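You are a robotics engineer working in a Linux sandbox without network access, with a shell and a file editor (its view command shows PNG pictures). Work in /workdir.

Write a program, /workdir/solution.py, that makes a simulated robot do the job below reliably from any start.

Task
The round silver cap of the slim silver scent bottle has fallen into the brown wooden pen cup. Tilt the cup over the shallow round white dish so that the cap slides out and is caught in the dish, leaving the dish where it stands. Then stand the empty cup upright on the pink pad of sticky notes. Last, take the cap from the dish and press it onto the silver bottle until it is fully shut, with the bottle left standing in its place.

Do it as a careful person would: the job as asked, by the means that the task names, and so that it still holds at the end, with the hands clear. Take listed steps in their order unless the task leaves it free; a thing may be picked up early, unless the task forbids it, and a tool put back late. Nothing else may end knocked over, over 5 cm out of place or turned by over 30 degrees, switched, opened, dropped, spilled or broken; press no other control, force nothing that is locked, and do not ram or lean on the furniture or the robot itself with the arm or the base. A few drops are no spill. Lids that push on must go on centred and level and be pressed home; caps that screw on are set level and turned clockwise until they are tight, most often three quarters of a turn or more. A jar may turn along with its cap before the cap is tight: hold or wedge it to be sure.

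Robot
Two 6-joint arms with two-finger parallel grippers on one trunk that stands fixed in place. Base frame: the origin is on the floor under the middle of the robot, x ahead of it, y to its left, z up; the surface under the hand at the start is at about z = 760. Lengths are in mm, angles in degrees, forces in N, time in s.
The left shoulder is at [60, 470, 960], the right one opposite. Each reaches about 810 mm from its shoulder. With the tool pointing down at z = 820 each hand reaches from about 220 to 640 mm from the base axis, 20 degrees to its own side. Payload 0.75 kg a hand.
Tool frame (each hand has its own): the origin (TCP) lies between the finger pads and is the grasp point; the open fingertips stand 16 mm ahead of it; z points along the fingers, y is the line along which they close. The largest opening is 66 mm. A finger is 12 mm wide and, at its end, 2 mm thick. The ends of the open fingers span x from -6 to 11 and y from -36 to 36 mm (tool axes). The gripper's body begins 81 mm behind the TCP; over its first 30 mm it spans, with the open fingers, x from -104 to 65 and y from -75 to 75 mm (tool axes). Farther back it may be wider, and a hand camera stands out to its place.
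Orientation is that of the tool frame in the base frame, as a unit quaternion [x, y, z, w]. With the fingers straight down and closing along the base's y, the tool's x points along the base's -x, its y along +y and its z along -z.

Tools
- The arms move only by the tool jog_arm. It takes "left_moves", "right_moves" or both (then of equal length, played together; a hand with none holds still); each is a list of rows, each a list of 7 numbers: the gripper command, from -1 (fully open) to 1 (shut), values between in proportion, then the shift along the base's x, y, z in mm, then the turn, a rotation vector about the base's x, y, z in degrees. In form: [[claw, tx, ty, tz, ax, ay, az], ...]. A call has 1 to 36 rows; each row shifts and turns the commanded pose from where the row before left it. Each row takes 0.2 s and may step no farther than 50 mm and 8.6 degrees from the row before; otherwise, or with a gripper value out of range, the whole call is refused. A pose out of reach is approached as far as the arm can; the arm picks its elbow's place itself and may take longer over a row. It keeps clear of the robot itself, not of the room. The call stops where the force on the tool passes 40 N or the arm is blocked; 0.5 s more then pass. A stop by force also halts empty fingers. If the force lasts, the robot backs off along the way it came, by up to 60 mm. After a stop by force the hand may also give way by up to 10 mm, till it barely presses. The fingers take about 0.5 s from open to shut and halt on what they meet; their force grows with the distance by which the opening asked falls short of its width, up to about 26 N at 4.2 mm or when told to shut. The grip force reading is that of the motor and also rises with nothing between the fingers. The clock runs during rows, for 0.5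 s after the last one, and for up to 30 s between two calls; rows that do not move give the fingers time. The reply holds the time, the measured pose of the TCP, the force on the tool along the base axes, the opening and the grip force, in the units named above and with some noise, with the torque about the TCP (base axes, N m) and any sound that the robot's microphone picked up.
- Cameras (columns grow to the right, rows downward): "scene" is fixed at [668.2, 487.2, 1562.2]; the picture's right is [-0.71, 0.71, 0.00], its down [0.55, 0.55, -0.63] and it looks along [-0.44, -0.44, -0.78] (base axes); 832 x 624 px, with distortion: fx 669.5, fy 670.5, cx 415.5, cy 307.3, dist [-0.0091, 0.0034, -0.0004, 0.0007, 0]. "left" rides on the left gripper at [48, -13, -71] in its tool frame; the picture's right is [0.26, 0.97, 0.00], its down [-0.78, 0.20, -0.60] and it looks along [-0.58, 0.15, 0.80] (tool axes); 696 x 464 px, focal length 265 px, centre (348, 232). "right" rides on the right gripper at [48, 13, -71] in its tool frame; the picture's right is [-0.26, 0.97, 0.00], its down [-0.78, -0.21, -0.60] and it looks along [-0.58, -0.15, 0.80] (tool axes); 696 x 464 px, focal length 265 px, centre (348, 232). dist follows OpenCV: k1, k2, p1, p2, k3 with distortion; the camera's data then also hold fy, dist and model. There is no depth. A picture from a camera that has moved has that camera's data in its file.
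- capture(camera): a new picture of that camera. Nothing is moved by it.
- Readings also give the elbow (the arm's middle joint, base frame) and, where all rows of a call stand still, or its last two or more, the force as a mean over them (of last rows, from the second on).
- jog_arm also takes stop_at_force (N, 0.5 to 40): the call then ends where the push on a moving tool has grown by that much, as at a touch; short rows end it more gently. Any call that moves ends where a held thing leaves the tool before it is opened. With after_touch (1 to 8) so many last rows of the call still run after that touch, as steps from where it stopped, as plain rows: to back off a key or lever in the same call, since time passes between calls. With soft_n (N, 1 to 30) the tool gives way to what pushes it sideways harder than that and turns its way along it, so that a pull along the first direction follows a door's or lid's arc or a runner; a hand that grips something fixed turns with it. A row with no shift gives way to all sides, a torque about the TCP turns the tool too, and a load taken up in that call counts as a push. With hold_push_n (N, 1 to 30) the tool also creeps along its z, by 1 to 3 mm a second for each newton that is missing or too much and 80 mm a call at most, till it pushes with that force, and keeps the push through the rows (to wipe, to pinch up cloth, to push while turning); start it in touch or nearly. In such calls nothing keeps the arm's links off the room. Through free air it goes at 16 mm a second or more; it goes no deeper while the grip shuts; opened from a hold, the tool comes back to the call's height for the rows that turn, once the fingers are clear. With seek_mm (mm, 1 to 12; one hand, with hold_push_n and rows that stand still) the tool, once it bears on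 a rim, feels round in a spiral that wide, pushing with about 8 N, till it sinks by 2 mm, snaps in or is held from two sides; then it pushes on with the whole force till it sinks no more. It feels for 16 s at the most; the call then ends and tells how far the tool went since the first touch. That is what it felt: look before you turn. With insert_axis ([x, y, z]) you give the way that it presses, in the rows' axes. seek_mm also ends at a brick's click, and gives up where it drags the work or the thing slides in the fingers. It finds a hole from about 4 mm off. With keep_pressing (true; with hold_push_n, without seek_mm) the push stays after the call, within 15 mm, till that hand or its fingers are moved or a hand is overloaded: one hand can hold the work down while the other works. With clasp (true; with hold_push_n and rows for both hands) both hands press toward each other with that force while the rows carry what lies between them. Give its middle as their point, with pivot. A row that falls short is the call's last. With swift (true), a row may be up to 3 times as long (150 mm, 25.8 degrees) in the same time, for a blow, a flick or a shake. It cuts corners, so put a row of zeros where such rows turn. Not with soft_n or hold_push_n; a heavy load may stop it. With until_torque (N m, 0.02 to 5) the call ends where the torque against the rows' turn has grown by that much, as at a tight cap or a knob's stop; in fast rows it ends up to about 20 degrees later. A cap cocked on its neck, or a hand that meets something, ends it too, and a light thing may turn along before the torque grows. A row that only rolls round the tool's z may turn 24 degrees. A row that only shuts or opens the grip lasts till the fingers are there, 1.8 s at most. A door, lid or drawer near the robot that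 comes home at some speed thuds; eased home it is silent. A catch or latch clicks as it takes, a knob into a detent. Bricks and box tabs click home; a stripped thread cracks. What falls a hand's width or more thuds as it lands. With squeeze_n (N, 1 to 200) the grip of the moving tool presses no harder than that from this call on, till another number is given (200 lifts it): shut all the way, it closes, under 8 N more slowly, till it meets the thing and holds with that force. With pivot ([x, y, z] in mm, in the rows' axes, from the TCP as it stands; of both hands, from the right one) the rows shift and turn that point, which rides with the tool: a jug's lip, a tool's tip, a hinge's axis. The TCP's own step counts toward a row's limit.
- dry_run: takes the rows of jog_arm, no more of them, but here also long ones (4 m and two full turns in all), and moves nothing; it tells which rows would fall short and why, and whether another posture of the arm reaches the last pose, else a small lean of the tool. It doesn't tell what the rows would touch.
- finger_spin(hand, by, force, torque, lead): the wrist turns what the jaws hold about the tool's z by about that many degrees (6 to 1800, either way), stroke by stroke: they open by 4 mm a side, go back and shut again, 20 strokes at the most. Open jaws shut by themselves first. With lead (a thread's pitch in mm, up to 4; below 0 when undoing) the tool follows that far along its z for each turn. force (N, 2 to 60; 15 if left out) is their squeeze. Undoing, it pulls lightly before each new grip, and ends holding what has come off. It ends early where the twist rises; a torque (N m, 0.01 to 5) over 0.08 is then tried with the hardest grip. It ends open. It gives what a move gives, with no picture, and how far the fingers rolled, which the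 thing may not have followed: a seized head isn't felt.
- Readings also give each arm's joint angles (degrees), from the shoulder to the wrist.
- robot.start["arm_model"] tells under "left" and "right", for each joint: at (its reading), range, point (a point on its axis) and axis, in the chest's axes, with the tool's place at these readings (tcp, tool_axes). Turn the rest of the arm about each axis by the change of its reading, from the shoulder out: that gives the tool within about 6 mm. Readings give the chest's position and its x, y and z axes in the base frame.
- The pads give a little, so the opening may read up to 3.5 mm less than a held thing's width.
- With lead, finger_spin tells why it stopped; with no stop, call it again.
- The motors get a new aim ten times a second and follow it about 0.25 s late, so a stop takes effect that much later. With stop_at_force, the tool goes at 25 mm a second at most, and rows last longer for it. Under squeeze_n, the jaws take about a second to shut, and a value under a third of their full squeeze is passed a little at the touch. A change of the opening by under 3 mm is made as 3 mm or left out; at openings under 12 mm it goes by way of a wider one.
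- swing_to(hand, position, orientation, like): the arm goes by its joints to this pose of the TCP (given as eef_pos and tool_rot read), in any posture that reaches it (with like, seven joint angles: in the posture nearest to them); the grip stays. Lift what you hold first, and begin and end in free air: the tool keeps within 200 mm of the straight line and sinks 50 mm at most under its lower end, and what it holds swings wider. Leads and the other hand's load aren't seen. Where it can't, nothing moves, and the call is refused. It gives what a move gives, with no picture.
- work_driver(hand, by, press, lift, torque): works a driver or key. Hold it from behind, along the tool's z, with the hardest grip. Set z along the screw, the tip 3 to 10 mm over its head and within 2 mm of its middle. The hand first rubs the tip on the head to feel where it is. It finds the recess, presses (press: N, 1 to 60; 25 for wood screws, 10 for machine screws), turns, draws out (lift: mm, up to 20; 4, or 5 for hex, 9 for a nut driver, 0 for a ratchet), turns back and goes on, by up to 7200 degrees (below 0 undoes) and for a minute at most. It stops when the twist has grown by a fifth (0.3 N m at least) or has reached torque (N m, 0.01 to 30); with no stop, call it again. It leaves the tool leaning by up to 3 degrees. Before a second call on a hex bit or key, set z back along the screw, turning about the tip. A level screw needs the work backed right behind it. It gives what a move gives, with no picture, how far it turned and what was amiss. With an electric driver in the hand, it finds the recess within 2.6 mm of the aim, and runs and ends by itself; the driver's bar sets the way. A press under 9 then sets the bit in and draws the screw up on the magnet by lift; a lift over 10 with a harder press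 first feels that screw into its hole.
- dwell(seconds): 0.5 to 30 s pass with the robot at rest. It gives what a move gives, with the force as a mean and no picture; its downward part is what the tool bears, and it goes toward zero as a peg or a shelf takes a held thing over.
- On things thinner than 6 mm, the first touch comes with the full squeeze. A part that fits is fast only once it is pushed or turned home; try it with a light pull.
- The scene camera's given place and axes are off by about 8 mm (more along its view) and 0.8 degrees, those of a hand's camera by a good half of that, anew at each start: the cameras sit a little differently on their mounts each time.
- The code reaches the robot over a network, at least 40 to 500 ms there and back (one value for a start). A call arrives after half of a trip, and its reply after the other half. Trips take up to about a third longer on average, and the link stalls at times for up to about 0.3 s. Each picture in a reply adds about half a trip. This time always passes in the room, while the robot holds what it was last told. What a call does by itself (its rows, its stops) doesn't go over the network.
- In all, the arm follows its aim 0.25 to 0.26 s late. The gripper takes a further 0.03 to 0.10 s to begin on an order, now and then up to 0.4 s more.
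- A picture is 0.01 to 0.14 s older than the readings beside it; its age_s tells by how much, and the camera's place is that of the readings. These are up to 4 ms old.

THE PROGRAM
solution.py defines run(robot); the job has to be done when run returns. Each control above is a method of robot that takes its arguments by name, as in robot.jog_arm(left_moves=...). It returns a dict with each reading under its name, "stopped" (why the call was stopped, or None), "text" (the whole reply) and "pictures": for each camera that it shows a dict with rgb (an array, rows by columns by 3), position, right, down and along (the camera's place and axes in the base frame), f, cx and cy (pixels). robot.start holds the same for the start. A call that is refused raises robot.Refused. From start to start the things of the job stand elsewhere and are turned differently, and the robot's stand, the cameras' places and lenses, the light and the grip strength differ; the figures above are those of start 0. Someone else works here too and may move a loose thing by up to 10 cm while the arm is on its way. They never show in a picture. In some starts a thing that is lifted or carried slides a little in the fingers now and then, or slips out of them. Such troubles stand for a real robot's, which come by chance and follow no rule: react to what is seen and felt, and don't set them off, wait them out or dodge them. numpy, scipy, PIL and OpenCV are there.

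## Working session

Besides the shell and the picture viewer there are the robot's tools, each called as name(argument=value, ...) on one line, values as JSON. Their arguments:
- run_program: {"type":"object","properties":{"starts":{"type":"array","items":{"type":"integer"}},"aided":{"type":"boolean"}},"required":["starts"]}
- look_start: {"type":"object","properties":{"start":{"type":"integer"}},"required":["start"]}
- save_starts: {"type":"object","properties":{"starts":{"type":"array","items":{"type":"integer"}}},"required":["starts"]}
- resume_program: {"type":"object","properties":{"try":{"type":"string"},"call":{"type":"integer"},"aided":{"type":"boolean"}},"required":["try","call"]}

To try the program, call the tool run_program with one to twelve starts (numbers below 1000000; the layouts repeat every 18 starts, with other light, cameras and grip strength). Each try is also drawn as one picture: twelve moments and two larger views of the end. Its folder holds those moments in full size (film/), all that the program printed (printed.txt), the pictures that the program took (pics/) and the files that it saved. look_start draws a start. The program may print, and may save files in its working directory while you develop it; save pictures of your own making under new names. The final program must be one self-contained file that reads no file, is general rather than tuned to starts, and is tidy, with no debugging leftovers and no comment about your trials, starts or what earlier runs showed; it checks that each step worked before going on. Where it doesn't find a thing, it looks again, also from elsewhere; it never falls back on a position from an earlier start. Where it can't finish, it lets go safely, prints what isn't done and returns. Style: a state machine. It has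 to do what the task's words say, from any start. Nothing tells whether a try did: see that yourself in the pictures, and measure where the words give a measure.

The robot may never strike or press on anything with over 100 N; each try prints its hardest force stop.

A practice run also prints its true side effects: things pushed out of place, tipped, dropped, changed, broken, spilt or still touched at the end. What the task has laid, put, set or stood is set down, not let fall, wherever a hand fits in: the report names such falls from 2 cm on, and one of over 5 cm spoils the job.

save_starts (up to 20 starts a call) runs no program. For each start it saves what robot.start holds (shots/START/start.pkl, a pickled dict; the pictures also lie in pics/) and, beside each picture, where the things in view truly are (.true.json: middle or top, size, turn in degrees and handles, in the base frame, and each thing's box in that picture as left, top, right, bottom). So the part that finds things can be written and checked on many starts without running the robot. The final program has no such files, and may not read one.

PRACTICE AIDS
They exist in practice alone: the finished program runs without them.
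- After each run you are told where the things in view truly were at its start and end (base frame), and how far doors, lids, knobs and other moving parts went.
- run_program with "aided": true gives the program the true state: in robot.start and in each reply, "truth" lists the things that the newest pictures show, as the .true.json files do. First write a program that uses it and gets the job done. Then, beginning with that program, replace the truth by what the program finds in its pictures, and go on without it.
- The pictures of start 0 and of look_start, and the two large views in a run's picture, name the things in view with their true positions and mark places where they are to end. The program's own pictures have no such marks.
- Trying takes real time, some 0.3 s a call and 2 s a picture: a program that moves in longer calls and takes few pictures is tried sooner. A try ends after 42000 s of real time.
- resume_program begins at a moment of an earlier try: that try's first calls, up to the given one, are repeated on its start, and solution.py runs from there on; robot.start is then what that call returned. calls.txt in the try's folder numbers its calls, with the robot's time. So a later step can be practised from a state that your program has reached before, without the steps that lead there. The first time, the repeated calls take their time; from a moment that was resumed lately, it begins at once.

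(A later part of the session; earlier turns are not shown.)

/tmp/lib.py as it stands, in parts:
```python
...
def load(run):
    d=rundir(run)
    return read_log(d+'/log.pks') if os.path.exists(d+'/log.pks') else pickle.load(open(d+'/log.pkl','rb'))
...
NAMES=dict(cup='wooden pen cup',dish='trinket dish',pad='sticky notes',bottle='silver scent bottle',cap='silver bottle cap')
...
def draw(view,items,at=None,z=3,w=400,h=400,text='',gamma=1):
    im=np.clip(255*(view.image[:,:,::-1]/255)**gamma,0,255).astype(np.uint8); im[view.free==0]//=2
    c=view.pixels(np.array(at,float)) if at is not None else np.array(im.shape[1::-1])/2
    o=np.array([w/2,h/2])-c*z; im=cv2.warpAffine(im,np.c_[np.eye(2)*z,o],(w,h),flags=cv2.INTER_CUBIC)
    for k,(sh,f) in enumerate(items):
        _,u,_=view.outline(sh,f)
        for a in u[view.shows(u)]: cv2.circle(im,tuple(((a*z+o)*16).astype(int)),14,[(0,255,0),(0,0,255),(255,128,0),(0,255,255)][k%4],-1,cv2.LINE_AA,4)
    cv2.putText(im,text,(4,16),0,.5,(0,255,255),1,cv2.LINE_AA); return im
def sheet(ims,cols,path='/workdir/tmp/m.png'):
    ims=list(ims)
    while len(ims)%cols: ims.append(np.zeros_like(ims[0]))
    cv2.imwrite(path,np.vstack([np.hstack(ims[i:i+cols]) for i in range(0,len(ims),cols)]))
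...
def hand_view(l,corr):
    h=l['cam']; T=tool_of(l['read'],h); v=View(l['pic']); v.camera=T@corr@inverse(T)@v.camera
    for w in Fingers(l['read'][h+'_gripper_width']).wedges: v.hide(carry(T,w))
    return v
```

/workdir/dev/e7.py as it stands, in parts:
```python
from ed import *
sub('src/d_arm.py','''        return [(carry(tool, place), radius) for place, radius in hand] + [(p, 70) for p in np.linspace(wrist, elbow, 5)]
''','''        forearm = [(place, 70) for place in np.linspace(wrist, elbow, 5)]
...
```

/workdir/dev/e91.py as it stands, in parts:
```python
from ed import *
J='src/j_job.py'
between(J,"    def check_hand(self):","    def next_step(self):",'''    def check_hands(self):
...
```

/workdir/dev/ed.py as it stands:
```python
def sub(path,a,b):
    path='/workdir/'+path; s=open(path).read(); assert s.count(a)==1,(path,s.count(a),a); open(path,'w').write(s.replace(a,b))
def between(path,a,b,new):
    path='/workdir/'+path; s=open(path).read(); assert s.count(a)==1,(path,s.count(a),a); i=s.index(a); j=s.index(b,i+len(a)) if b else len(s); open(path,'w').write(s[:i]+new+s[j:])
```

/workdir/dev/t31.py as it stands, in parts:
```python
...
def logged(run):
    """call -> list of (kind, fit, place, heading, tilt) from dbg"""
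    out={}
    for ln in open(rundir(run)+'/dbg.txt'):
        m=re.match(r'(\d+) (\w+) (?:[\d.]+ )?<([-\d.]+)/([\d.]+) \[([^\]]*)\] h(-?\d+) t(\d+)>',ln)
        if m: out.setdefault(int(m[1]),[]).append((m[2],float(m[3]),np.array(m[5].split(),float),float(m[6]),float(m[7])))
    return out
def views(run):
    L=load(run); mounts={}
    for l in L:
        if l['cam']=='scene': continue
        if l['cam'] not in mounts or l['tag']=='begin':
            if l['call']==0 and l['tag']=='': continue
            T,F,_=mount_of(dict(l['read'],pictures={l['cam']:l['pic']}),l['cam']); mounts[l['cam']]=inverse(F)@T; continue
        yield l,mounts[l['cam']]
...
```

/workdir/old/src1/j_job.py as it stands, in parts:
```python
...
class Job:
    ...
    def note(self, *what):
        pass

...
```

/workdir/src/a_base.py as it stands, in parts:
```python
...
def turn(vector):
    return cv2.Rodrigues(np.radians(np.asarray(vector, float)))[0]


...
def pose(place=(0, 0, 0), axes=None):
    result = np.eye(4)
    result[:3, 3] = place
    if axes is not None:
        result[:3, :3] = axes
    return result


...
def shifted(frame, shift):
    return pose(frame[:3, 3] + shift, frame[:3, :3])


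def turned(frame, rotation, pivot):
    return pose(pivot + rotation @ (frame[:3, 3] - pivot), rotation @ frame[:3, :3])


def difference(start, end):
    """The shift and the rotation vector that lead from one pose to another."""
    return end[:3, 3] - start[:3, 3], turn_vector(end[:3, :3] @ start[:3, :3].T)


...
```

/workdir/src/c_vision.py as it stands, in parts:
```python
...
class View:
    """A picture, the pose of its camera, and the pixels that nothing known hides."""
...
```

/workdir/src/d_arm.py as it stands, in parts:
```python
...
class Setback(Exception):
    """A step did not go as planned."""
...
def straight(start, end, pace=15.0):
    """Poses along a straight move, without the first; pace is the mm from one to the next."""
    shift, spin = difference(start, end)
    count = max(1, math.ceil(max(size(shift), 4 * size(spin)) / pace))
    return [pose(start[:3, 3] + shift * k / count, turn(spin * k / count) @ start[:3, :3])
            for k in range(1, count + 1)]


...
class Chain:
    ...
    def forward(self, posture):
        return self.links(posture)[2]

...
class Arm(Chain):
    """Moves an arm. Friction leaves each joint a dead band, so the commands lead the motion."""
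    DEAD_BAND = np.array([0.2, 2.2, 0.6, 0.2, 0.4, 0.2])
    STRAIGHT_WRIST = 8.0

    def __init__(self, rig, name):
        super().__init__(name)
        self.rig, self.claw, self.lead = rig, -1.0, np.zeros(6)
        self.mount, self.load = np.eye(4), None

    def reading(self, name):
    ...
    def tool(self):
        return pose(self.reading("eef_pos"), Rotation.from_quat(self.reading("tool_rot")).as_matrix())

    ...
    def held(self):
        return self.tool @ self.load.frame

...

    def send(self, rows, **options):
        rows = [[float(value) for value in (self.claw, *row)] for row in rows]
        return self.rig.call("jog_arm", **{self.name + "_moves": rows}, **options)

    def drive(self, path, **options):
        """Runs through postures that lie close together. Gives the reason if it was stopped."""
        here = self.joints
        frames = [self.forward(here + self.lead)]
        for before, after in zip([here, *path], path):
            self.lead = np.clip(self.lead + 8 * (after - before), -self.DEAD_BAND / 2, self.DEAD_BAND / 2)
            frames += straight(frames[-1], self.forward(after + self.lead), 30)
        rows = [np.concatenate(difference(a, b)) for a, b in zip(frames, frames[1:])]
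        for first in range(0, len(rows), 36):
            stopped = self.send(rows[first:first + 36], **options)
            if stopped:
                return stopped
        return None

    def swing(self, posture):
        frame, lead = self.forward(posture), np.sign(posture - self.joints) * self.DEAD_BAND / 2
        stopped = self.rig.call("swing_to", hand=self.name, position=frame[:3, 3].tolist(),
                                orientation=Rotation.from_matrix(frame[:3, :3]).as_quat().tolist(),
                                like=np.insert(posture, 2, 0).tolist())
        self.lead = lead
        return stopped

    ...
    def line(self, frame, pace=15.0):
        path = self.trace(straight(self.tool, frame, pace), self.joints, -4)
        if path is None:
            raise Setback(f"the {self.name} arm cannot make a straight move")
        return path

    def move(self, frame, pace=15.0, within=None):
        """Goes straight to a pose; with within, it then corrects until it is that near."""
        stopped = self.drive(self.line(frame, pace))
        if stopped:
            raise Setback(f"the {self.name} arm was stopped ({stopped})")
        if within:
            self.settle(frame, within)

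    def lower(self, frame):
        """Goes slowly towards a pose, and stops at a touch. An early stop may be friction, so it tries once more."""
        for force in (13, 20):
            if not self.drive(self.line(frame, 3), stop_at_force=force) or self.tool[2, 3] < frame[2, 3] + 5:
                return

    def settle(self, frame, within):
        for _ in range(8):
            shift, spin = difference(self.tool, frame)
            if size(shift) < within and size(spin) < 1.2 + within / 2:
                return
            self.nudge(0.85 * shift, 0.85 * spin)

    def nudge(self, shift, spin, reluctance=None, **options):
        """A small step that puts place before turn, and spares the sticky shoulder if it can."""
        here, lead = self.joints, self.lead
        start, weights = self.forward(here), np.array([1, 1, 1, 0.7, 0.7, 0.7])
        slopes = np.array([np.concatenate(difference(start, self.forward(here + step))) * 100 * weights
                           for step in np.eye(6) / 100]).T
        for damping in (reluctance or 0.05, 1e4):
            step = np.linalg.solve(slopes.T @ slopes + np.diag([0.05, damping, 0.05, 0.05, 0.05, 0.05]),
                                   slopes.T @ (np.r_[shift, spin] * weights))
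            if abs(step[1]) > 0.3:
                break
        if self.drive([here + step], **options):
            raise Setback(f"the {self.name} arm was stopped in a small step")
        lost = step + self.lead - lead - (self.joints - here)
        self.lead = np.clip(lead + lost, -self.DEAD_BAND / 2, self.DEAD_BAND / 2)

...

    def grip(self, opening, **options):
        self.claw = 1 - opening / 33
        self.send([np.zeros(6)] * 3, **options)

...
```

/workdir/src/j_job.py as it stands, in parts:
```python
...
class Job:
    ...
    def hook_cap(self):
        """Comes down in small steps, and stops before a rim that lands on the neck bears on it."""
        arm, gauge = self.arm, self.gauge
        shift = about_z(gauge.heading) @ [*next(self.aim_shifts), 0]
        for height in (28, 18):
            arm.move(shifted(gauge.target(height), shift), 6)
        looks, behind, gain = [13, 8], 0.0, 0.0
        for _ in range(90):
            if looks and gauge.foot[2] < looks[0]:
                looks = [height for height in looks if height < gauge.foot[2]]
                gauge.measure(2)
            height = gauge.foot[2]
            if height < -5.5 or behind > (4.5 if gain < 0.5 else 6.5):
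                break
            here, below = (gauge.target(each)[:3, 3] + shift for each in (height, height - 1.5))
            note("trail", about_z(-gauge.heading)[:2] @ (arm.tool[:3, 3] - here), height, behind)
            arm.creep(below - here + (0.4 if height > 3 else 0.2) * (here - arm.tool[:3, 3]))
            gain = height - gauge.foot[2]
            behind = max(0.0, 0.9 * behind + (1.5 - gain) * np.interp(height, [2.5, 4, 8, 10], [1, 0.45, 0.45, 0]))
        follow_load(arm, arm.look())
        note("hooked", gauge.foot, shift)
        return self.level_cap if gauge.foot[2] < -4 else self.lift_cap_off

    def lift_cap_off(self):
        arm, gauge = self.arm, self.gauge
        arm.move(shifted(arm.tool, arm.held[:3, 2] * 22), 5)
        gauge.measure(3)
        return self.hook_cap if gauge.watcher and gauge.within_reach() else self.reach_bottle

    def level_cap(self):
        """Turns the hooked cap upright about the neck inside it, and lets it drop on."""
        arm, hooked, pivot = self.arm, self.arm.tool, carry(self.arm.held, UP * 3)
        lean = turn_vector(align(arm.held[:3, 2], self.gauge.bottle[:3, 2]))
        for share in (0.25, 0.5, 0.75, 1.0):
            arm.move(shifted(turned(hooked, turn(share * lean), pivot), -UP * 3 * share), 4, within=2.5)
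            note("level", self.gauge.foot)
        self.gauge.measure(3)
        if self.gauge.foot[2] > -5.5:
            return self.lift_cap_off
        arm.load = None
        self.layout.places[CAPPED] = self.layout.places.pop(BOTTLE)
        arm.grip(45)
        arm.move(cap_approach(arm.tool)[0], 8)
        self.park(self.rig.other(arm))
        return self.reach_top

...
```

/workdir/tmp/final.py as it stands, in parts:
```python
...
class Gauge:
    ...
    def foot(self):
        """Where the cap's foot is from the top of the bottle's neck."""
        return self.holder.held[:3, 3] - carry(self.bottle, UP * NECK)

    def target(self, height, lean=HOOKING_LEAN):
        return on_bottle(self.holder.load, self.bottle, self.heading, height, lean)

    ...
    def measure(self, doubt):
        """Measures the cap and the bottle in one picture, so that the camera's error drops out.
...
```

```bash
cd /workdir/dev; cat > e92.py <<'E'
from ed import *
D='src/d_arm.py'; J='src/j_job.py'
sub(D,"DEAD_BAND = np.array([0.2, 2.2, 0.6, 0.2, 0.4, 0.2])","HALF_BAND = np.array([0.1, 1.22, 0.38, 0.1, 0.2, 0.1])")
sub(D,"""            self.lead = np.clip(self.lead + 8 * (after - before), -self.DEAD_BAND / 2, self.DEAD_BAND / 2)
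""","""            self.lead = self.in_band(self.lead + 8 * (after - before))
""")
sub(D,"np.sign(posture - self.joints) * self.DEAD_BAND / 2","np.sign(posture - self.joints) * self.HALF_BAND")
sub(D,"""    def send(self, rows, **options):
""","""    def in_band(self, lead):
        return np.clip(lead, -self.HALF_BAND, self.HALF_BAND)

    def send(self, rows, **options):
""")
between(D,"    def lower(self, frame):","    def settle(self",'''    def lower(self, frame):
        """Goes slowly towards a pose, and stops at a touch. Friction may hold it up early, so it tries again."""
        for force in (13, 16, 20):
            self.drive(self.line(frame, 3), stop_at_force=force)
            if self.tool[2, 3] < frame[2, 3] + 5:
                return

''')
between(D,"    def nudge(self, shift, spin","    def grip(self",'''    def nudge(self, shift, spin):
        """A small step that puts place before turn, and spares the sticky shoulder if it can."""
        here = self.joints
        start, weights = self.forward(here), np.array([1, 1, 1, 0.7, 0.7, 0.7])
        slopes = np.array([np.concatenate(difference(start, self.forward(here + step))) * 100 * weights
                           for step in np.eye(6) / 100]).T
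        for damping in (0.05, 1e4):
            step = np.linalg.solve(slopes.T @ slopes + np.diag([0.05, damping, 0.05, 0.05, 0.05, 0.05]),
                                   slopes.T @ (np.r_[shift, spin] * weights))
            if abs(step[1]) > 0.3:
                break
        self.command(here + step + self.in_band(self.lead + 8 * step))

    def brace(self, frame):
        """Takes up the dead bands on the side of a coming move to a pose."""
        here = self.joints
        self.command(here + 0.9 * self.in_band(8 * (self.line(frame)[-1] - here)))

    def creep(self, shift):
        """A small shift of the command as it stands."""
        self.command(self.line(shifted(self.tool, shift))[-1] + self.lead)

    def command(self, posture):
        """Sets the joints' commands near where they are, and notes how far the joints lag behind."""
        frames = [self.forward(self.joints + self.lead)]
        frames += straight(frames[0], self.forward(posture), 30)
        stopped = self.send([np.concatenate(difference(a, b)) for a, b in zip(frames, frames[1:])])
        self.lead = self.in_band(posture - self.joints)
        if stopped:
            raise Setback(f"the {self.name} arm was stopped in a small step")

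''')
sub(J,"""        looks, behind, gain = [13, 8], 0.0, 0.0
""","""        arm.brace(gauge.target(-8))
        looks, behind, gain = [13, 8], 0.0, 0.0
""")
sub(J,"arm.move(shifted(arm.tool, arm.held[:3, 2] * 22), 5)","arm.move(shifted(arm.tool, arm.held[:3, 2] * 22), 5, within=7)")
sub(J,"""            arm.move(shifted(turned(hooked, turn(share * lean), pivot), -UP * 3 * share), 4, within=2.5)
            note("level", self.gauge.foot)
        self.gauge.measure(3)
""","""            target = shifted(turned(hooked, turn(share * lean), pivot), -UP * 3 * share)
            arm.move(target, 4)
            arm.settle(shifted(target, UP * min(0.0, (arm.tool - target)[2, 3])), 2.5)
            note("level", self.gauge.foot)
            if self.gauge.foot[2] > -2.5:
                return self.lift_cap_off
        self.gauge.measure(3)
""")
E
python3 e92.py; python3 -c "import lib"; grep -n "DEAD_BAND" ../src/*
```

```text
(no output)
```

run_program(starts=[200,201,202,203,204,205,206,207,208], aided=true)

```text
start 200: the program ran to its end; ended at 372 s after 281 calls; force stops 0; side effects: none; picture: runs/046_start200/film.png
truly, at the start (base frame, mm): wooden pen cup middle [422.0, 152.0, 812.0], turned -168.0 degrees; trinket dish middle [495.0, 41.0, 772.0], turned -1.0 degrees; sticky notes middle [561.0, 240.0, 765.0], turned 6.0 degrees; silver scent bottle middle [429.0, -139.0, 819.0], turned -4.0 degrees; silver bottle cap middle [422.0, 152.0, 787.0], turned -168.0 degrees
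truly, at the end (base frame, mm): wooden pen cup middle [567.0, 236.0, 822.0], turned -130.0 degrees; trinket dish middle [493.0, 42.0, 772.0], turned -1.0 degrees; sticky notes middle [561.0, 240.0, 765.0], turned 5.0 degrees; silver scent bottle middle [427.0, -136.0, 819.0], turned -5.0 degrees; silver bottle cap middle [427.0, -136.0, 886.0], turned -19.0 degrees; teaspoon middle [590.0, -420.0, 767.0], turned -78.0 degrees
truly, parts that move: dial turns from 0 (shut) to 355 (open) degrees: 0 at the start, 0 to 0 on the way, 0 at the end; spray bottle trigger turns from 0 (shut) to 20 (open) degrees: -0 at the start, -0 to -0 on the way, -0 at the end; kettle switch turns from 0 (shut) to 14 (open) degrees: 0 at the start, 0 to 0 on the way, 0 at the end
+++

start 201: the program ran to its end; ended at 319 s after 167 calls; force stops 0; side effects: none; picture: runs/046_start201/film.png
truly, at the start (base frame, mm): wooden pen cup middle [423.0, 146.0, 812.0], turned -28.0 degrees; trinket dish middle [466.0, -8.0, 772.0], turned 115.0 degrees; sticky notes middle [443.0, 295.0, 765.0], turned -96.0 degrees; silver scent bottle middle [471.0, -178.0, 819.0], turned -50.0 degrees; silver bottle cap middle [423.0, 146.0, 787.0], turned -29.0 degrees; mobile phone middle [625.0, 375.0, 765.0], turned 76.0 degrees
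truly, at the end (base frame, mm): wooden pen cup middle [446.0, 291.0, 822.0], turned -10.0 degrees; trinket dish middle [466.0, -8.0, 772.0], turned 115.0 degrees; sticky notes middle [443.0, 295.0, 765.0], turned -96.0 degrees; silver scent bottle middle [471.0, -178.0, 819.0], turned -49.0 degrees; silver bottle cap middle [471.0, -178.0, 886.0], turned -155.0 degrees; teaspoon middle [590.0, -420.0, 767.0], turned -78.0 degrees
truly, parts that move: dial turns from 0 (shut) to 355 (open) degrees: 0 at the start, 0 to 0 on the way, 0 at the end; kettle switch turns from 0 (shut) to 14 (open) degrees: 0 at the start, 0 to 0 on the way, 0 at the end; kettle lid turns from 0 (shut) to 82 (open) degrees: -0 at the start, -0 to -0 on the way, -0 at the end
+++

start 202: the program ran to its end; ended at 353 s after 212 calls; force stops 0; side effects: none; picture: runs/046_start202/film.png
truly, at the start (base frame, mm): wooden pen cup middle [456.0, 66.0, 812.0], turned 24.0 degrees; trinket dish middle [384.0, -84.0, 772.0], turned 162.0 degrees; sticky notes middle [361.0, 178.0, 765.0], turned 98.0 degrees; silver scent bottle middle [524.0, -176.0, 819.0], turned 146.0 degrees; mobile phone middle [575.0, 325.0, 765.0], turned 76.0 degrees
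truly, at the end (base frame, mm): wooden pen cup middle [365.0, 168.0, 822.0], turned 1.0 degrees; trinket dish middle [384.0, -84.0, 772.0], turned 162.0 degrees; sticky notes middle [361.0, 178.0, 765.0], turned 98.0 degrees; silver scent bottle middle [522.0, -176.0, 819.0], turned 146.0 degrees; teaspoon middle [540.0, -470.0, 767.0], turned -78.0 degrees; silver bottle cap middle [522.0, -176.0, 886.0], turned -148.0 degrees
truly, parts that move: dial turns from 0 (shut) to 355 (open) degrees: 0 at the start, 0 to 0 on the way, 0 at the end; kettle switch turns from 0 (shut) to 14 (open) degrees: 0 at the start, 0 to 0 on the way, 0 at the end; kettle lid turns from 0 (shut) to 82 (open) degrees: -0 at the start, -0 to -0 on the way, -0 at the end
+++

start 203: the program ran to its end; ended at 626 s after 270 calls; force stops 0; side effects: chrome scent/cap tipped; picture: runs/046_start203/film.png
truly, at the start (base frame, mm): wooden pen cup middle [479.0, 24.0, 812.0], turned -53.0 degrees; trinket dish middle [406.0, -117.0, 772.0], turned -71.0 degrees; sticky notes middle [458.0, 144.0, 765.0], turned -135.0 degrees; silver scent bottle middle [514.0, -184.0, 819.0], turned -45.0 degrees; mobile phone middle [625.0, 275.0, 765.0], turned 76.0 degrees
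truly, at the end (base frame, mm): wooden pen cup middle [454.0, 151.0, 822.0], turned -40.0 degrees; trinket dish middle [406.0, -117.0, 772.0], turned -71.0 degrees; sticky notes middle [458.0, 144.0, 765.0], turned -135.0 degrees; silver scent bottle middle [514.0, -184.0, 819.0], turned -45.0 degrees; index card middle [595.0, 505.0, 761.0], turned -82.0 degrees; teaspoon middle [590.0, -520.0, 767.0], turned -78.0 degrees
truly, parts that move: dial turns from 0 (shut) to 355 (open) degrees: 0 at the start, 0 to 0 on the way, 0 at the end
Setback in reach_bottle: the bottle is not where it was. Setback in reach_bottle: the bottle is not where it was. Setback in reach_bottle: the bottle is not where it was. Setback in reach_bottle: the bottle is not where it was. Setback in reach_bottle: the bottle is not where it was. Setback in reach_bottle: the bottle is not where it was. Setback in reach_bottle: the bottle is not where it was. Setback in reach_bottle: the bottle is not where it was. Setback in reach_bottle: the bottle is not where it was. Setback in reach_bottle: the bottle is not where it was. Setback in reach_bottle: the bottle is not where it was. Setback in reach_bottle: the bottle is not where it was. Giving up: reach_bottle has been tried too often. ++Not done:

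start 204: the program ran to its end; ended at 314 s after 170 calls; force stops 0; side effects: none; picture: runs/046_start204/film.png
truly, at the start (base frame, mm): wooden pen cup middle [398.0, 193.0, 812.0], turned -29.0 degrees; trinket dish middle [425.0, 26.0, 772.0], turned 64.0 degrees; sticky notes middle [454.0, 423.0, 765.0], turned -52.0 degrees; silver scent bottle middle [404.0, -135.0, 819.0], turned -45.0 degrees; silver bottle cap middle [398.0, 193.0, 787.0], turned -29.0 degrees
truly, at the end (base frame, mm): wooden pen cup middle [458.0, 422.0, 822.0], turned 37.0 degrees; trinket dish middle [424.0, 27.0, 772.0], turned 64.0 degrees; sticky notes middle [454.0, 423.0, 765.0], turned -52.0 degrees; silver scent bottle middle [402.0, -134.0, 819.0], turned -43.0 degrees; silver bottle cap middle [402.0, -134.0, 886.0], turned -156.0 degrees
truly, parts that move: iron heat dial turns from 0 (shut) to 270 (open) degrees: 0 at the start, 0 to 0 on the way, 0 at the end; spray bottle trigger turns from 0 (shut) to 20 (open) degrees: -0 at the start, -0 to -0 on the way, -0 at the end; desk fan vanes turns from 0 (shut) to 180 (open) degrees: 0 at the start, 0 to 0 on the way, 0 at the end; kettle switch turns from 0 (shut) to 14 (open) degrees: 0 at the start, 0 to 0 on the way, 0 at the end; dial turns from 0 (shut) to 355 (open) degrees: 0 at the start, 0 to 0 on the way, 0 at the end; kettle lid turns from 0 (shut) to 82 (open) degrees: -0 at the start, -0 to -0 on the way, -0 at the end
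+++

start 205: the program ran to its end; ended at 336 s after 198 calls; force stops 0; side effects: none; picture: runs/046_start205/film.png
truly, at the start (base frame, mm): wooden pen cup middle [330.0, 295.0, 812.0], turned 45.0 degrees; trinket dish middle [375.0, 143.0, 772.0], turned -117.0 degrees; sticky notes middle [361.0, 501.0, 765.0], turned 121.0 degrees; silver scent bottle middle [456.0, -53.0, 819.0], turned 171.0 degrees; silver bottle cap middle [330.0, 295.0, 787.0], turned 45.0 degrees; mobile phone middle [525.0, 575.0, 765.0], turned 76.0 degrees; teaspoon middle [490.0, -220.0, 767.0], turned -78.0 degrees; mug middle [595.0, -180.0, 807.0], turned -80.0 degrees; power bank middle [515.0, 675.0, 771.0], turned 108.0 degrees; mug middle [665.0, -80.0, 807.0], turned -125.0 degrees
truly, at the end (base frame, mm): wooden pen cup middle [357.0, 497.0, 822.0], turned -178.0 degrees; trinket dish middle [375.0, 144.0, 772.0], turned -117.0 degrees; sticky notes middle [361.0, 501.0, 765.0], turned 121.0 degrees; silver scent bottle middle [456.0, -53.0, 819.0], turned 171.0 degrees; spray bottle trigger middle [664.0, -474.0, 985.0], turned to -0.0 degrees (shut 0.0, open 20.0); sponge middle [540.0, -510.0, 776.0]; lid middle [670.0, -360.0, 970.0], turned -90.0 degrees; teaspoon middle [490.0, -220.0, 767.0], turned -78.0 degrees
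truly, parts that move: dial turns from 0 (shut) to 355 (open) degrees: 0 at the start, 0 to 0 on the way, 0 at the end; kettle switch turns from 0 (shut) to 14 (open) degrees: 0 at the start, 0 to 0 on the way, 0 at the end; spray bottle trigger turns from 0 (shut) to 20 (open) degrees: -0 at the start, -0 to -0 on the way, -0 at the end
+++

start 206: the program ran to its end; ended at 372 s after 198 calls; force stops 0; side effects: none; picture: runs/046_start206/film.png
truly, at the start (base frame, mm): wooden pen cup middle [608.0, 241.0, 812.0], turned 174.0 degrees; trinket dish middle [498.0, 70.0, 772.0], turned -82.0 degrees; sticky notes middle [496.0, 363.0, 765.0], turned -142.0 degrees; silver scent bottle middle [436.0, -60.0, 819.0], turned -161.0 degrees
truly, at the end (base frame, mm): wooden pen cup middle [501.0, 365.0, 822.0], turned -178.0 degrees; trinket dish middle [498.0, 70.0, 772.0], turned -82.0 degrees; sticky notes middle [496.0, 363.0, 765.0], turned -142.0 degrees; silver scent bottle middle [436.0, -60.0, 819.0], turned -161.0 degrees
truly, parts that move: dial turns from 0 (shut) to 355 (open) degrees: 0 at the start, 0 to 0 on the way, 0 at the end
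+++

start 207: the program ran to its end; ended at 289 s after 176 calls; force stops 0; side effects: none; picture: runs/046_start207/film.png
truly, at the start (base frame, mm): wooden pen cup middle [355.0, 146.0, 812.0], turned -105.0 degrees; trinket dish middle [361.0, -25.0, 772.0], turned -16.0 degrees; sticky notes middle [424.0, 334.0, 765.0], turned -124.0 degrees; silver scent bottle middle [476.0, -137.0, 819.0], turned -52.0 degrees; silver bottle cap middle [355.0, 146.0, 787.0], turned -105.0 degrees; mobile phone middle [575.0, 425.0, 765.0], turned 76.0 degrees
truly, at the end (base frame, mm): wooden pen cup middle [424.0, 324.0, 822.0], turned -67.0 degrees; trinket dish middle [362.0, -25.0, 772.0], turned -20.0 degrees; sticky notes middle [424.0, 334.0, 765.0], turned -124.0 degrees; silver scent bottle middle [476.0, -137.0, 819.0], turned -52.0 degrees; teaspoon middle [540.0, -370.0, 767.0], turned -78.0 degrees; silver bottle cap middle [476.0, -137.0, 886.0], turned -125.0 degrees; lid middle [720.0, -510.0, 970.0], turned -90.0 degrees
truly, parts that move: iron heat dial turns from 0 (shut) to 270 (open) degrees: 0 at the start, 0 to 0 on the way, 0 at the end; dial turns from 0 (shut) to 355 (open) degrees: 0 at the start, 0 to 0 on the way, 0 at the end; kettle switch turns from 0 (shut) to 14 (open) degrees: 0 at the start, 0 to 0 on the way, 0 at the end; kettle lid turns from 0 (shut) to 82 (open) degrees: -0 at the start, -0 to -0 on the way, -0 at the end
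+++

start 208: the program ran to its end; ended at 315 s after 211 calls; force stops 0; side effects: none; picture: runs/046_start208/film.png
truly, at the start (base frame, mm): wooden pen cup middle [403.0, 294.0, 812.0], turned 67.0 degrees; trinket dish middle [530.0, 246.0, 772.0], turned 164.0 degrees; sticky notes middle [445.0, 408.0, 765.0], turned -156.0 degrees; silver scent bottle middle [510.0, 53.0, 819.0], turned 51.0 degrees; sponge middle [640.0, -510.0, 776.0]; spray bottle trigger middle [764.0, -474.0, 985.0], turned to -0.0 degrees (shut 0.0, open 20.0); silver bottle cap middle [403.0, 294.0, 787.0], turned 67.0 degrees; lid middle [770.0, -360.0, 970.0], turned -90.0 degrees; teaspoon middle [590.0, -220.0, 767.0], turned -78.0 degrees; spray bottle middle [770.0, -510.0, 895.0], turned -80.0 degrees; water bottle middle [770.0, -360.0, 866.0], turned -90.0 degrees
truly, at the end (base frame, mm): wooden pen cup middle [443.0, 403.0, 822.0], turned 153.0 degrees; trinket dish middle [530.0, 246.0, 772.0], turned 164.0 degrees; sticky notes middle [445.0, 408.0, 765.0], turned -157.0 degrees; silver scent bottle middle [511.0, 53.0, 819.0], turned 51.0 degrees
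truly, parts that move: spray bottle trigger turns from 0 (shut) to 20 (open) degrees: -0 at the start, -0 to -0 on the way, -0 at the end; dial turns from 0 (shut) to 355 (open) degrees: 0 at the start, 0 to 0 on the way, 0 at the end; kettle switch turns from 0 (shut) to 14 (open) degrees: 0 at the start, 0 to 0 on the way, 0 at the end
+++
```

```bash
cd /workdir/dev; python3 sm.py 46 | cut -c1-900; awk '/-- reach_bottle/{f=1} f' ../runs/046_start203/dbg.txt | grep -v REFUSED | cut -c1-200 | head -32
```

```text
046_start200: [l e125. s8 p35] TAKE_CUP@10 (cup1.08 load1.32) [l e88. s4 p-10] (load1.30) POUR@31 <thud@42> (load1.31) g0.94 [l e111. s11 p35] (load1.20) STAND_CUP@53 (load1.10 pad1.09 stood1.23) FIND_CAP@66 [l e73. s31 p72] (dish0.87 cap0.59) [l e69. s-2 p71] TAKE_CAP@72 (cap0.67 load0.70) [l e74. s39 p1] (load0.67 bottle0.57) POST_WATCHER@93 [r e129. s16 p40] (post0.58) (load0.64 bottle0.88 cross0.56) HOOK_CAP@101 (load0.54 bottle0.77 cross0.53) hk0.8 [ 3. -2. 119.] t15 b0 (load0.67 bottle0.91 cross0.52) HOOK_CAP@130 (load0.52 bottle0.69 cross0.55) hk-3. [ 2. -3. 116.] t13 b1 (load0.67 bottle0.87 cross0.53) HOOK_CAP@161 (load0.54 bottle0.70 cross0.50) hk0.6 [ 1. -3. 120.] t15 b0 (load0.71 bottle0.87 cross0.50) HOOK_CAP@193 (load0.56 bottle0.57 cross0.54) hk-6.8 [ 2. -3. 112.] t14 b1 (load0.68 bottle0.50 cross0.52) [r e81. s49 p86] PRESS_CAP@241 <snap@266> (capped0.84)

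046_start201: [l e125. s8 p35] TAKE_CUP@10 (cup1.08 load1.09) [l e84. s4 p-10] (load1.11) POUR@31 (load1.11) g0.94 [l e138. s11 p35] (load1.08) STAND_CUP@52 (load1.01 pad1.16 stood1.30) FIND_CAP@64 [l e68. s31 p72] (dish0.82 cap0.74) [r e71. s-0 p56] TAKE_CAP@71 (cap0.48 load0.76) [r e124. s54 p13] (load0.71 bottle0.78) POST_WATCHER@87 [l e71. s13 p40] (post0.56) (load0.76 bottle0.73 cross0.46) HOOK_CAP@94 (load0.66 bottle0.65 cross0.41) hk-5.8 [ 3. 4. 111.] t20 b1 (load0.79 bottle0.51 cross0.58) [r e75. s49 p86] PRESS_CAP@131 <snap@155> (capped0.85)

046_start202: [l e109. s9 p31] TAKE_CUP@10 (cup1.04 load1.24) [l e79. s4 p-6] (load1.20) POUR@34 (load1.24) g0.95 [l e140. s11 p31] (load1.26) STAND_CUP@56 (load1.19 pad0.79 stood1.18) FIND_CAP@67 [r e91. s42 p85] (dish0.93 cap0.95) [r e116. s3 p46] TAKE_CAP@76 (cap0.66 load0.60) LAY_CAP@87 [r e113. s3 p46] (load0.53 dish0.98) FIND_CAP@98 [r e89. s42 p85] (dish0.95 cap0.68) [r e110. s25 p58] (dish0.96 cap0.56) [r e81. s43 p85] (dish0.81 cap0.66) [r e71. s5 p86] TAKE_CAP@110 (cap0.48 load0.77) [r e116. s56 p11] (load0.74 bottle0.65) POST_WATCHER@125 [l e76. s8 p40] (post0.52) (load0.75 bottle0.77) HOOK_CAP@132 SLID5/7@158 (load0.68 bottle0.76 cross0.54) hk-7.3 [ 4. 0. 111.] t17 b2 (load0.80 bottle0.53 cross0.52) [r e84. s46 p70] PRESS_CAP@171 <snap@194> (capped0.77)

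046_start203: find-bottle0.40 [l e73. s115 p80] [r e74. s8 p35] find-bottle0.42 TAKE_CUP@13 (cup1.07 load1.17) [r e121. s4 p-10] find-bottle0.44 (load1.27) POUR@29 <thud@39> (load1.27) g0.93 [r e80. s1 p35] (load1.20) [l e92. s12 p31] find-bottle0.45 TAKE_CUP@70 (cup1.06 load1.31) [l e121. s11 p31] (load1.30) STAND_CUP@86 <pped@94> (load1.21 pad1.05 stood1.18) FIND_CAP@97 [r e97. s39 p85] (dish0.68 cap0.54) [r e112. s25 p58] (dish0.91 cap0.51) [r e86. s43 p85] (dish0.85 cap0.59) [r e85. s-0 p87] TAKE_CAP@112 (cap0.58 load0.72) [r e123. s43 p-0] (load0.74 bottle0.28) !!Setback in reach_bottle: the bottle is not where it was. RECOVER@132 find-bottle0.43 [r e123. s44 p-0] (load0.74 bottle0.30) !!Setback in reach_bottle: the bottle is not where it was. RECOVER@143 find-bottle0.44 [r e124. s44 p-0] (load0.75 bottle0.32) !!Setback in reach_bottle: the bottle is not where it was. RECOVER@154 fi

046_start204: [l e117. s8 p35] TAKE_CUP@8 (cup1.05 load1.22) [l e97. s4 p-10] (load1.25) POUR@28 <thud@38> SLID8/0@42 (load1.29) g0.95 [l e138. s11 p35] SLID11/8@48 (load1.28) [l e140. s11 p43] (load1.34) STAND_CUP@51 <pped@59> (load1.21 pad0.83 stood1.22) FIND_CAP@64 [l e84. s31 p72] (dish0.82 cap0.60) [l e66. s-0 p80] TAKE_CAP@70 (cap0.71 load0.80) [l e73. s21 p1] (load0.75 bottle0.52) POST_WATCHER@90 [r e121. s21 p40] (post0.65) (load0.78 bottle0.81 cross0.52) HOOK_CAP@99 (load0.53 bottle0.65 cross0.57) hk-5.2 [ 3. -3. 113.] t16 b1 (load0.63 bottle0.49 cross0.50) [r e86. s49 p86] PRESS_CAP@141 <snap@159> (capped0.85)

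046_start205: [l e147. s8 p35] TAKE_CUP@10 (cup0.95 load1.20) [l e119. s4 p-10] (load1.21) POUR@29 <thud@39> (load1.16) g0.87 [l e139. s11 p35] (load1.13) STAND_CUP@56 <pped@67> <pped@68> (load1.06 pad0.86 stood1.13) FIND_CAP@72 [l e101. s42 p85] (dish0.94 cap0.50) [l e121. s25 p58] (dish0.83 cap0.63) [l e97. s43 p85] (dish0.81 cap0.60) [l e96. s1 p82] TAKE_CAP@86 (cap0.49 load0.65) [l e87. s57 p12] (load0.71 bottle0.69) POST_WATCHER@104 [r e99. s15 p40] (post0.45) (load0.66 bottle0.77 cross0.40) HOOK_CAP@111 (load0.63 bottle0.76 cross0.38) hk-5.9 [ 4. -4. 112.] t21 b2 (load0.74 bottle0.62 cross0.57) [r e84. s46 p62] PRESS_CAP@153 <snap@182> (capped0.76)

046_start206: [l e102. s12 p31] TAKE_CUP@8 (cup1.14 load1.19) [l e95. s4 p-6] (load1.18) POUR@24 (load1.16) g0.92 [l e134. s11 p31] (load1.18) STAND_CUP@47 (load1.14 pad0.90 stood1.29) FIND_CAP@58 [l e80. s31 p72] (dish0.94 cap0.86) [l e81. s2 p59] TAKE_CAP@64 (cap0.74 load0.92) LAY_CAP@75 [l e68. s2 p45] <pped@82> (load0.67 dish1.06) FIND_CAP@86 [l e80. s31 p72] (dish1.03 cap0.87) [l e98. s20 p45] (dish1.02 cap0.78) [l e53. s-0 p77] TAKE_CAP@96 (cap0.55 load0.85) [l e95. s47 p0] (load0.69 bottle0.62) POST_WATCHER@116 [r e126. s7 p40] (post0.58) (load0.64 bottle0.94 cross0.50) HOOK_CAP@125 (load0.50 bottle0.64 cross0.62) hk-6.6 [ 1. -4. 112.] t17 b2 (load0.66 bottle0.52 cross0.70) [r e81. s46 p70] PRESS_CAP@165 <snap@185> (capped0.84)

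046_start207: [l e111. s8 p35] TAKE_CUP@10 (cup1.06 load1.30) [l e97. s4 p-10] (load1.27) POUR@30 <thud@39> (load1.24) g0.97 [l e133. s11 p35] (load1.22) STAND_CUP@51 <pped@60> <pped@61> (load1.15 pad0.38 stood1.23) FIND_CAP@65 [l e83. s31 p72] (dish0.71 cap0.85) [r e67. s1 p83] TAKE_CAP@72 (cap0.74 load0.69) [r e128. s50 p-0] (load0.76 bottle0.62) POST_WATCHER@96 [l e81. s23 p40] (post0.61) (load0.72 bottle0.85 cross0.43) HOOK_CAP@104 (load0.70 bottle0.69 cross0.49) hk-5.7 [ 4. 3. 112.] t17 b1 (load0.78 bottle0.67 cross0.45) [r e80. s47 p78] PRESS_CAP@142 <snap@162> (capped0.81)

046_start208: [l e105. s8 p35] TAKE_CUP@8 (cup1.04 load1.09) [l e112. s4 p-11] (load1.02) POUR@23 <thud@34> (load1.08) g0.91 [l e140. s11 p36] (load1.13) STAND_CUP@46 <pped@54> (load1.05 pad0.34 stood1.20) [l e140. s8 p35] TAKE_CUP@60 (cup1.07 load1.12) [l e146. s11 p36] (load1.14) STAND_CUP@76 <pped@86> (load1.08 pad1.03 stood1.27) FIND_CAP@89 [l e83. s42 p85] (dish0.95 cap0.78) [l e73. s-0 p81] TAKE_CAP@95 (cap0.78 load0.77) [l e102. s48 p1] (load0.76 bottle0.49) POST_WATCHER@114 [r e89. s22 p40] (post0.46) (load0.70 bottle0.71 cross0.38) HOOK_CAP@120 (load0.62 bottle0.70 cross0.36) hk-6.4 [ 3. -2. 112.] t16 b1 (load0.80 bottle0.63 cross0.49) [l e77. s46 p54] PRESS_CAP@161 <snap@190> (capped0.73)

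-- reach_bottle 126 277.7
126 plan right [ 35.  34. 123.   0. -68.  -1.] spare 43 pitch -0 heading=35 | 
130 load <0.74/0.77 [ 464.5 -239.7  877.7] h32 t17> [-0.1 -0.3  0.7] [ 0.  -0.4  0.6] 23.50 | cap [459.0, -215.0, 889.0] t19
130 bottle <0.28/0.75 [ 510.5 -177.   752.2] h7 t1> | [-55. -31. 110.] t19 b0
132 load <0.77/0.75 [ 491.  -187.9  919.1] h38 t17> [-0.   1.5 -0.7] [-0.   0.3 -0.6] 23.50 | cap [486.0, -164.0, 931.0] t20
132 bottle <0.45/0.11 [ 510.8 -132.   759.9] h-77 t1> | [-28.  20. 152.] t20 b0
Setback in reach_bottle: the bottle is not where it was.
-- recover 132 295.7
-- survey 136 306.8
137 find bottle <0.43/1.00 [ 505.7 -175.4  759.5] h53 t1> <0.34/0.97 [ 597.7 -224.7  759.5] h-120 t1> | 
137 moved [] | cup [454.0, 151.0, 822.0] t0 dish [406.0, -117.0, 772.0] t0 pad [458.0, 144.0, 765.0] t0 bottle [514.0, -184.0, 819.0] t0 cap [278.0, -478.0, 1064.0] t76
-- reach_bottle 137 306.8
137 plan right [ 35.  34. 123.  -0. -68.  -1.] spare 44 pitch -0 heading=35 | 
141 load <0.74/0.76 [ 464.4 -237.1  880.5] h32 t17> [0.3 0.1 0.2] [ 0.  -0.4  0.8] 23.50 | cap [459.0, -213.0, 892.0] t19
141 bottle <0.30/0.73 [ 500.6 -178.4  756.1] h-36 t3> | [-55. -29. 113.] t19 b0
143 load <0.78/0.75 [ 491.1 -189.1  918.3] h39 t17> [-0.  -0.7  0.1] [-0.   0.5 -1. ] 23.50 | cap [486.0, -165.0, 930.0] t20
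143 bottle <0.50/0.10 [ 507.7 -139.3  761.1] h179 t1> | [-28.  19. 151.] t20 b0
Setback in reach_bottle: the bottle is not where it was.
-- recover 143 321.3
-- survey 147 332.4
148 find bottle <0.44/1.00 [ 505.6 -175.3  759.4] h54 t1> <0.35/1.00 [ 553.2 -204.9  760.5] h46 t0> | 
148 moved [] | cup [454.0, 151.0, 822.0] t0 dish [406.0, -117.0, 772.0] t0 pad [458.0, 144.0, 765.0] t0 bottle [514.0, -184.0, 819.0] t0 cap [280.0, -477.0, 1069.0] t76
-- reach_bottle 148 332.4
148 plan right [ 35.  34. 124.   0. -68.  -0.] spare 44 pitch -0 heading=35 | 
152 load <0.75/0.75 [ 464.6 -237.8  879.9] h31 t17> [-0.2  0.4  0.3] [ 0.  -0.5  0.8] 23.50 | cap [459.0, -214.0, 892.0] t19
152 bottle <0.32/0.73 [ 499.8 -179.   755.7] h-17 t3> | [-55. -30. 113.] t19 b0
154 load <0.76/0.75 [ 492.9 -189.3  921. ] h38 t16> [-0.6 -0.2 -0.1] [-0.   0.6 -0.5] 23.50 | cap [488.0, -166.0, 932.0] t19
154 bottle <0.56/0.12 [ 518.8 -192.4  763.5] h-120 t4> | [-26.  18. 153.] t19 b0
Setback in reach_bottle: the bottle is not where it was.
-- recover 154 346.9
-- survey 158 357.6
159 find bottle <0.43/1.00 [ 505.6 -175.3  759.4] h55 t1> <0.35/0.97 [ 597.7 -225.7  759.4] h-98 t1> | 
```

```bash
cd /workdir/dev; cat > t85.py <<'E'
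from t31 import *
run=sys.argv[1]; calls=eval('['+sys.argv[2]+']'); lg=logged(run); ims=[]
for l,m in views(run):
    if l['call'] in calls:
        v=hand_view(l,m); items=[(BOTTLE,pose(p,aim(hd,t-90))) for k,fit,p,hd,t in lg.get(l['call'],[]) if k in('bottle','post')]
        v.free[:]=1; ims.append(draw(v,items,None,1,696,464,f"{run} {l['call']} grain {v.grain:.1f}"))
for l in load(run):
    if l['call'] in calls and l['cam']=='scene':
        v=View(l['pic']); b=[t for t in l['truth'] if t['name']==NAMES['bottle']][0]
        ims.append(draw(v,[],b['centre'],3.5,696,464,f"scene grain {v.grain:.1f}"))
sheet(ims,2)
E
python3 t85.py 46_203 130,132,137,141
```

```text
(no output)
```

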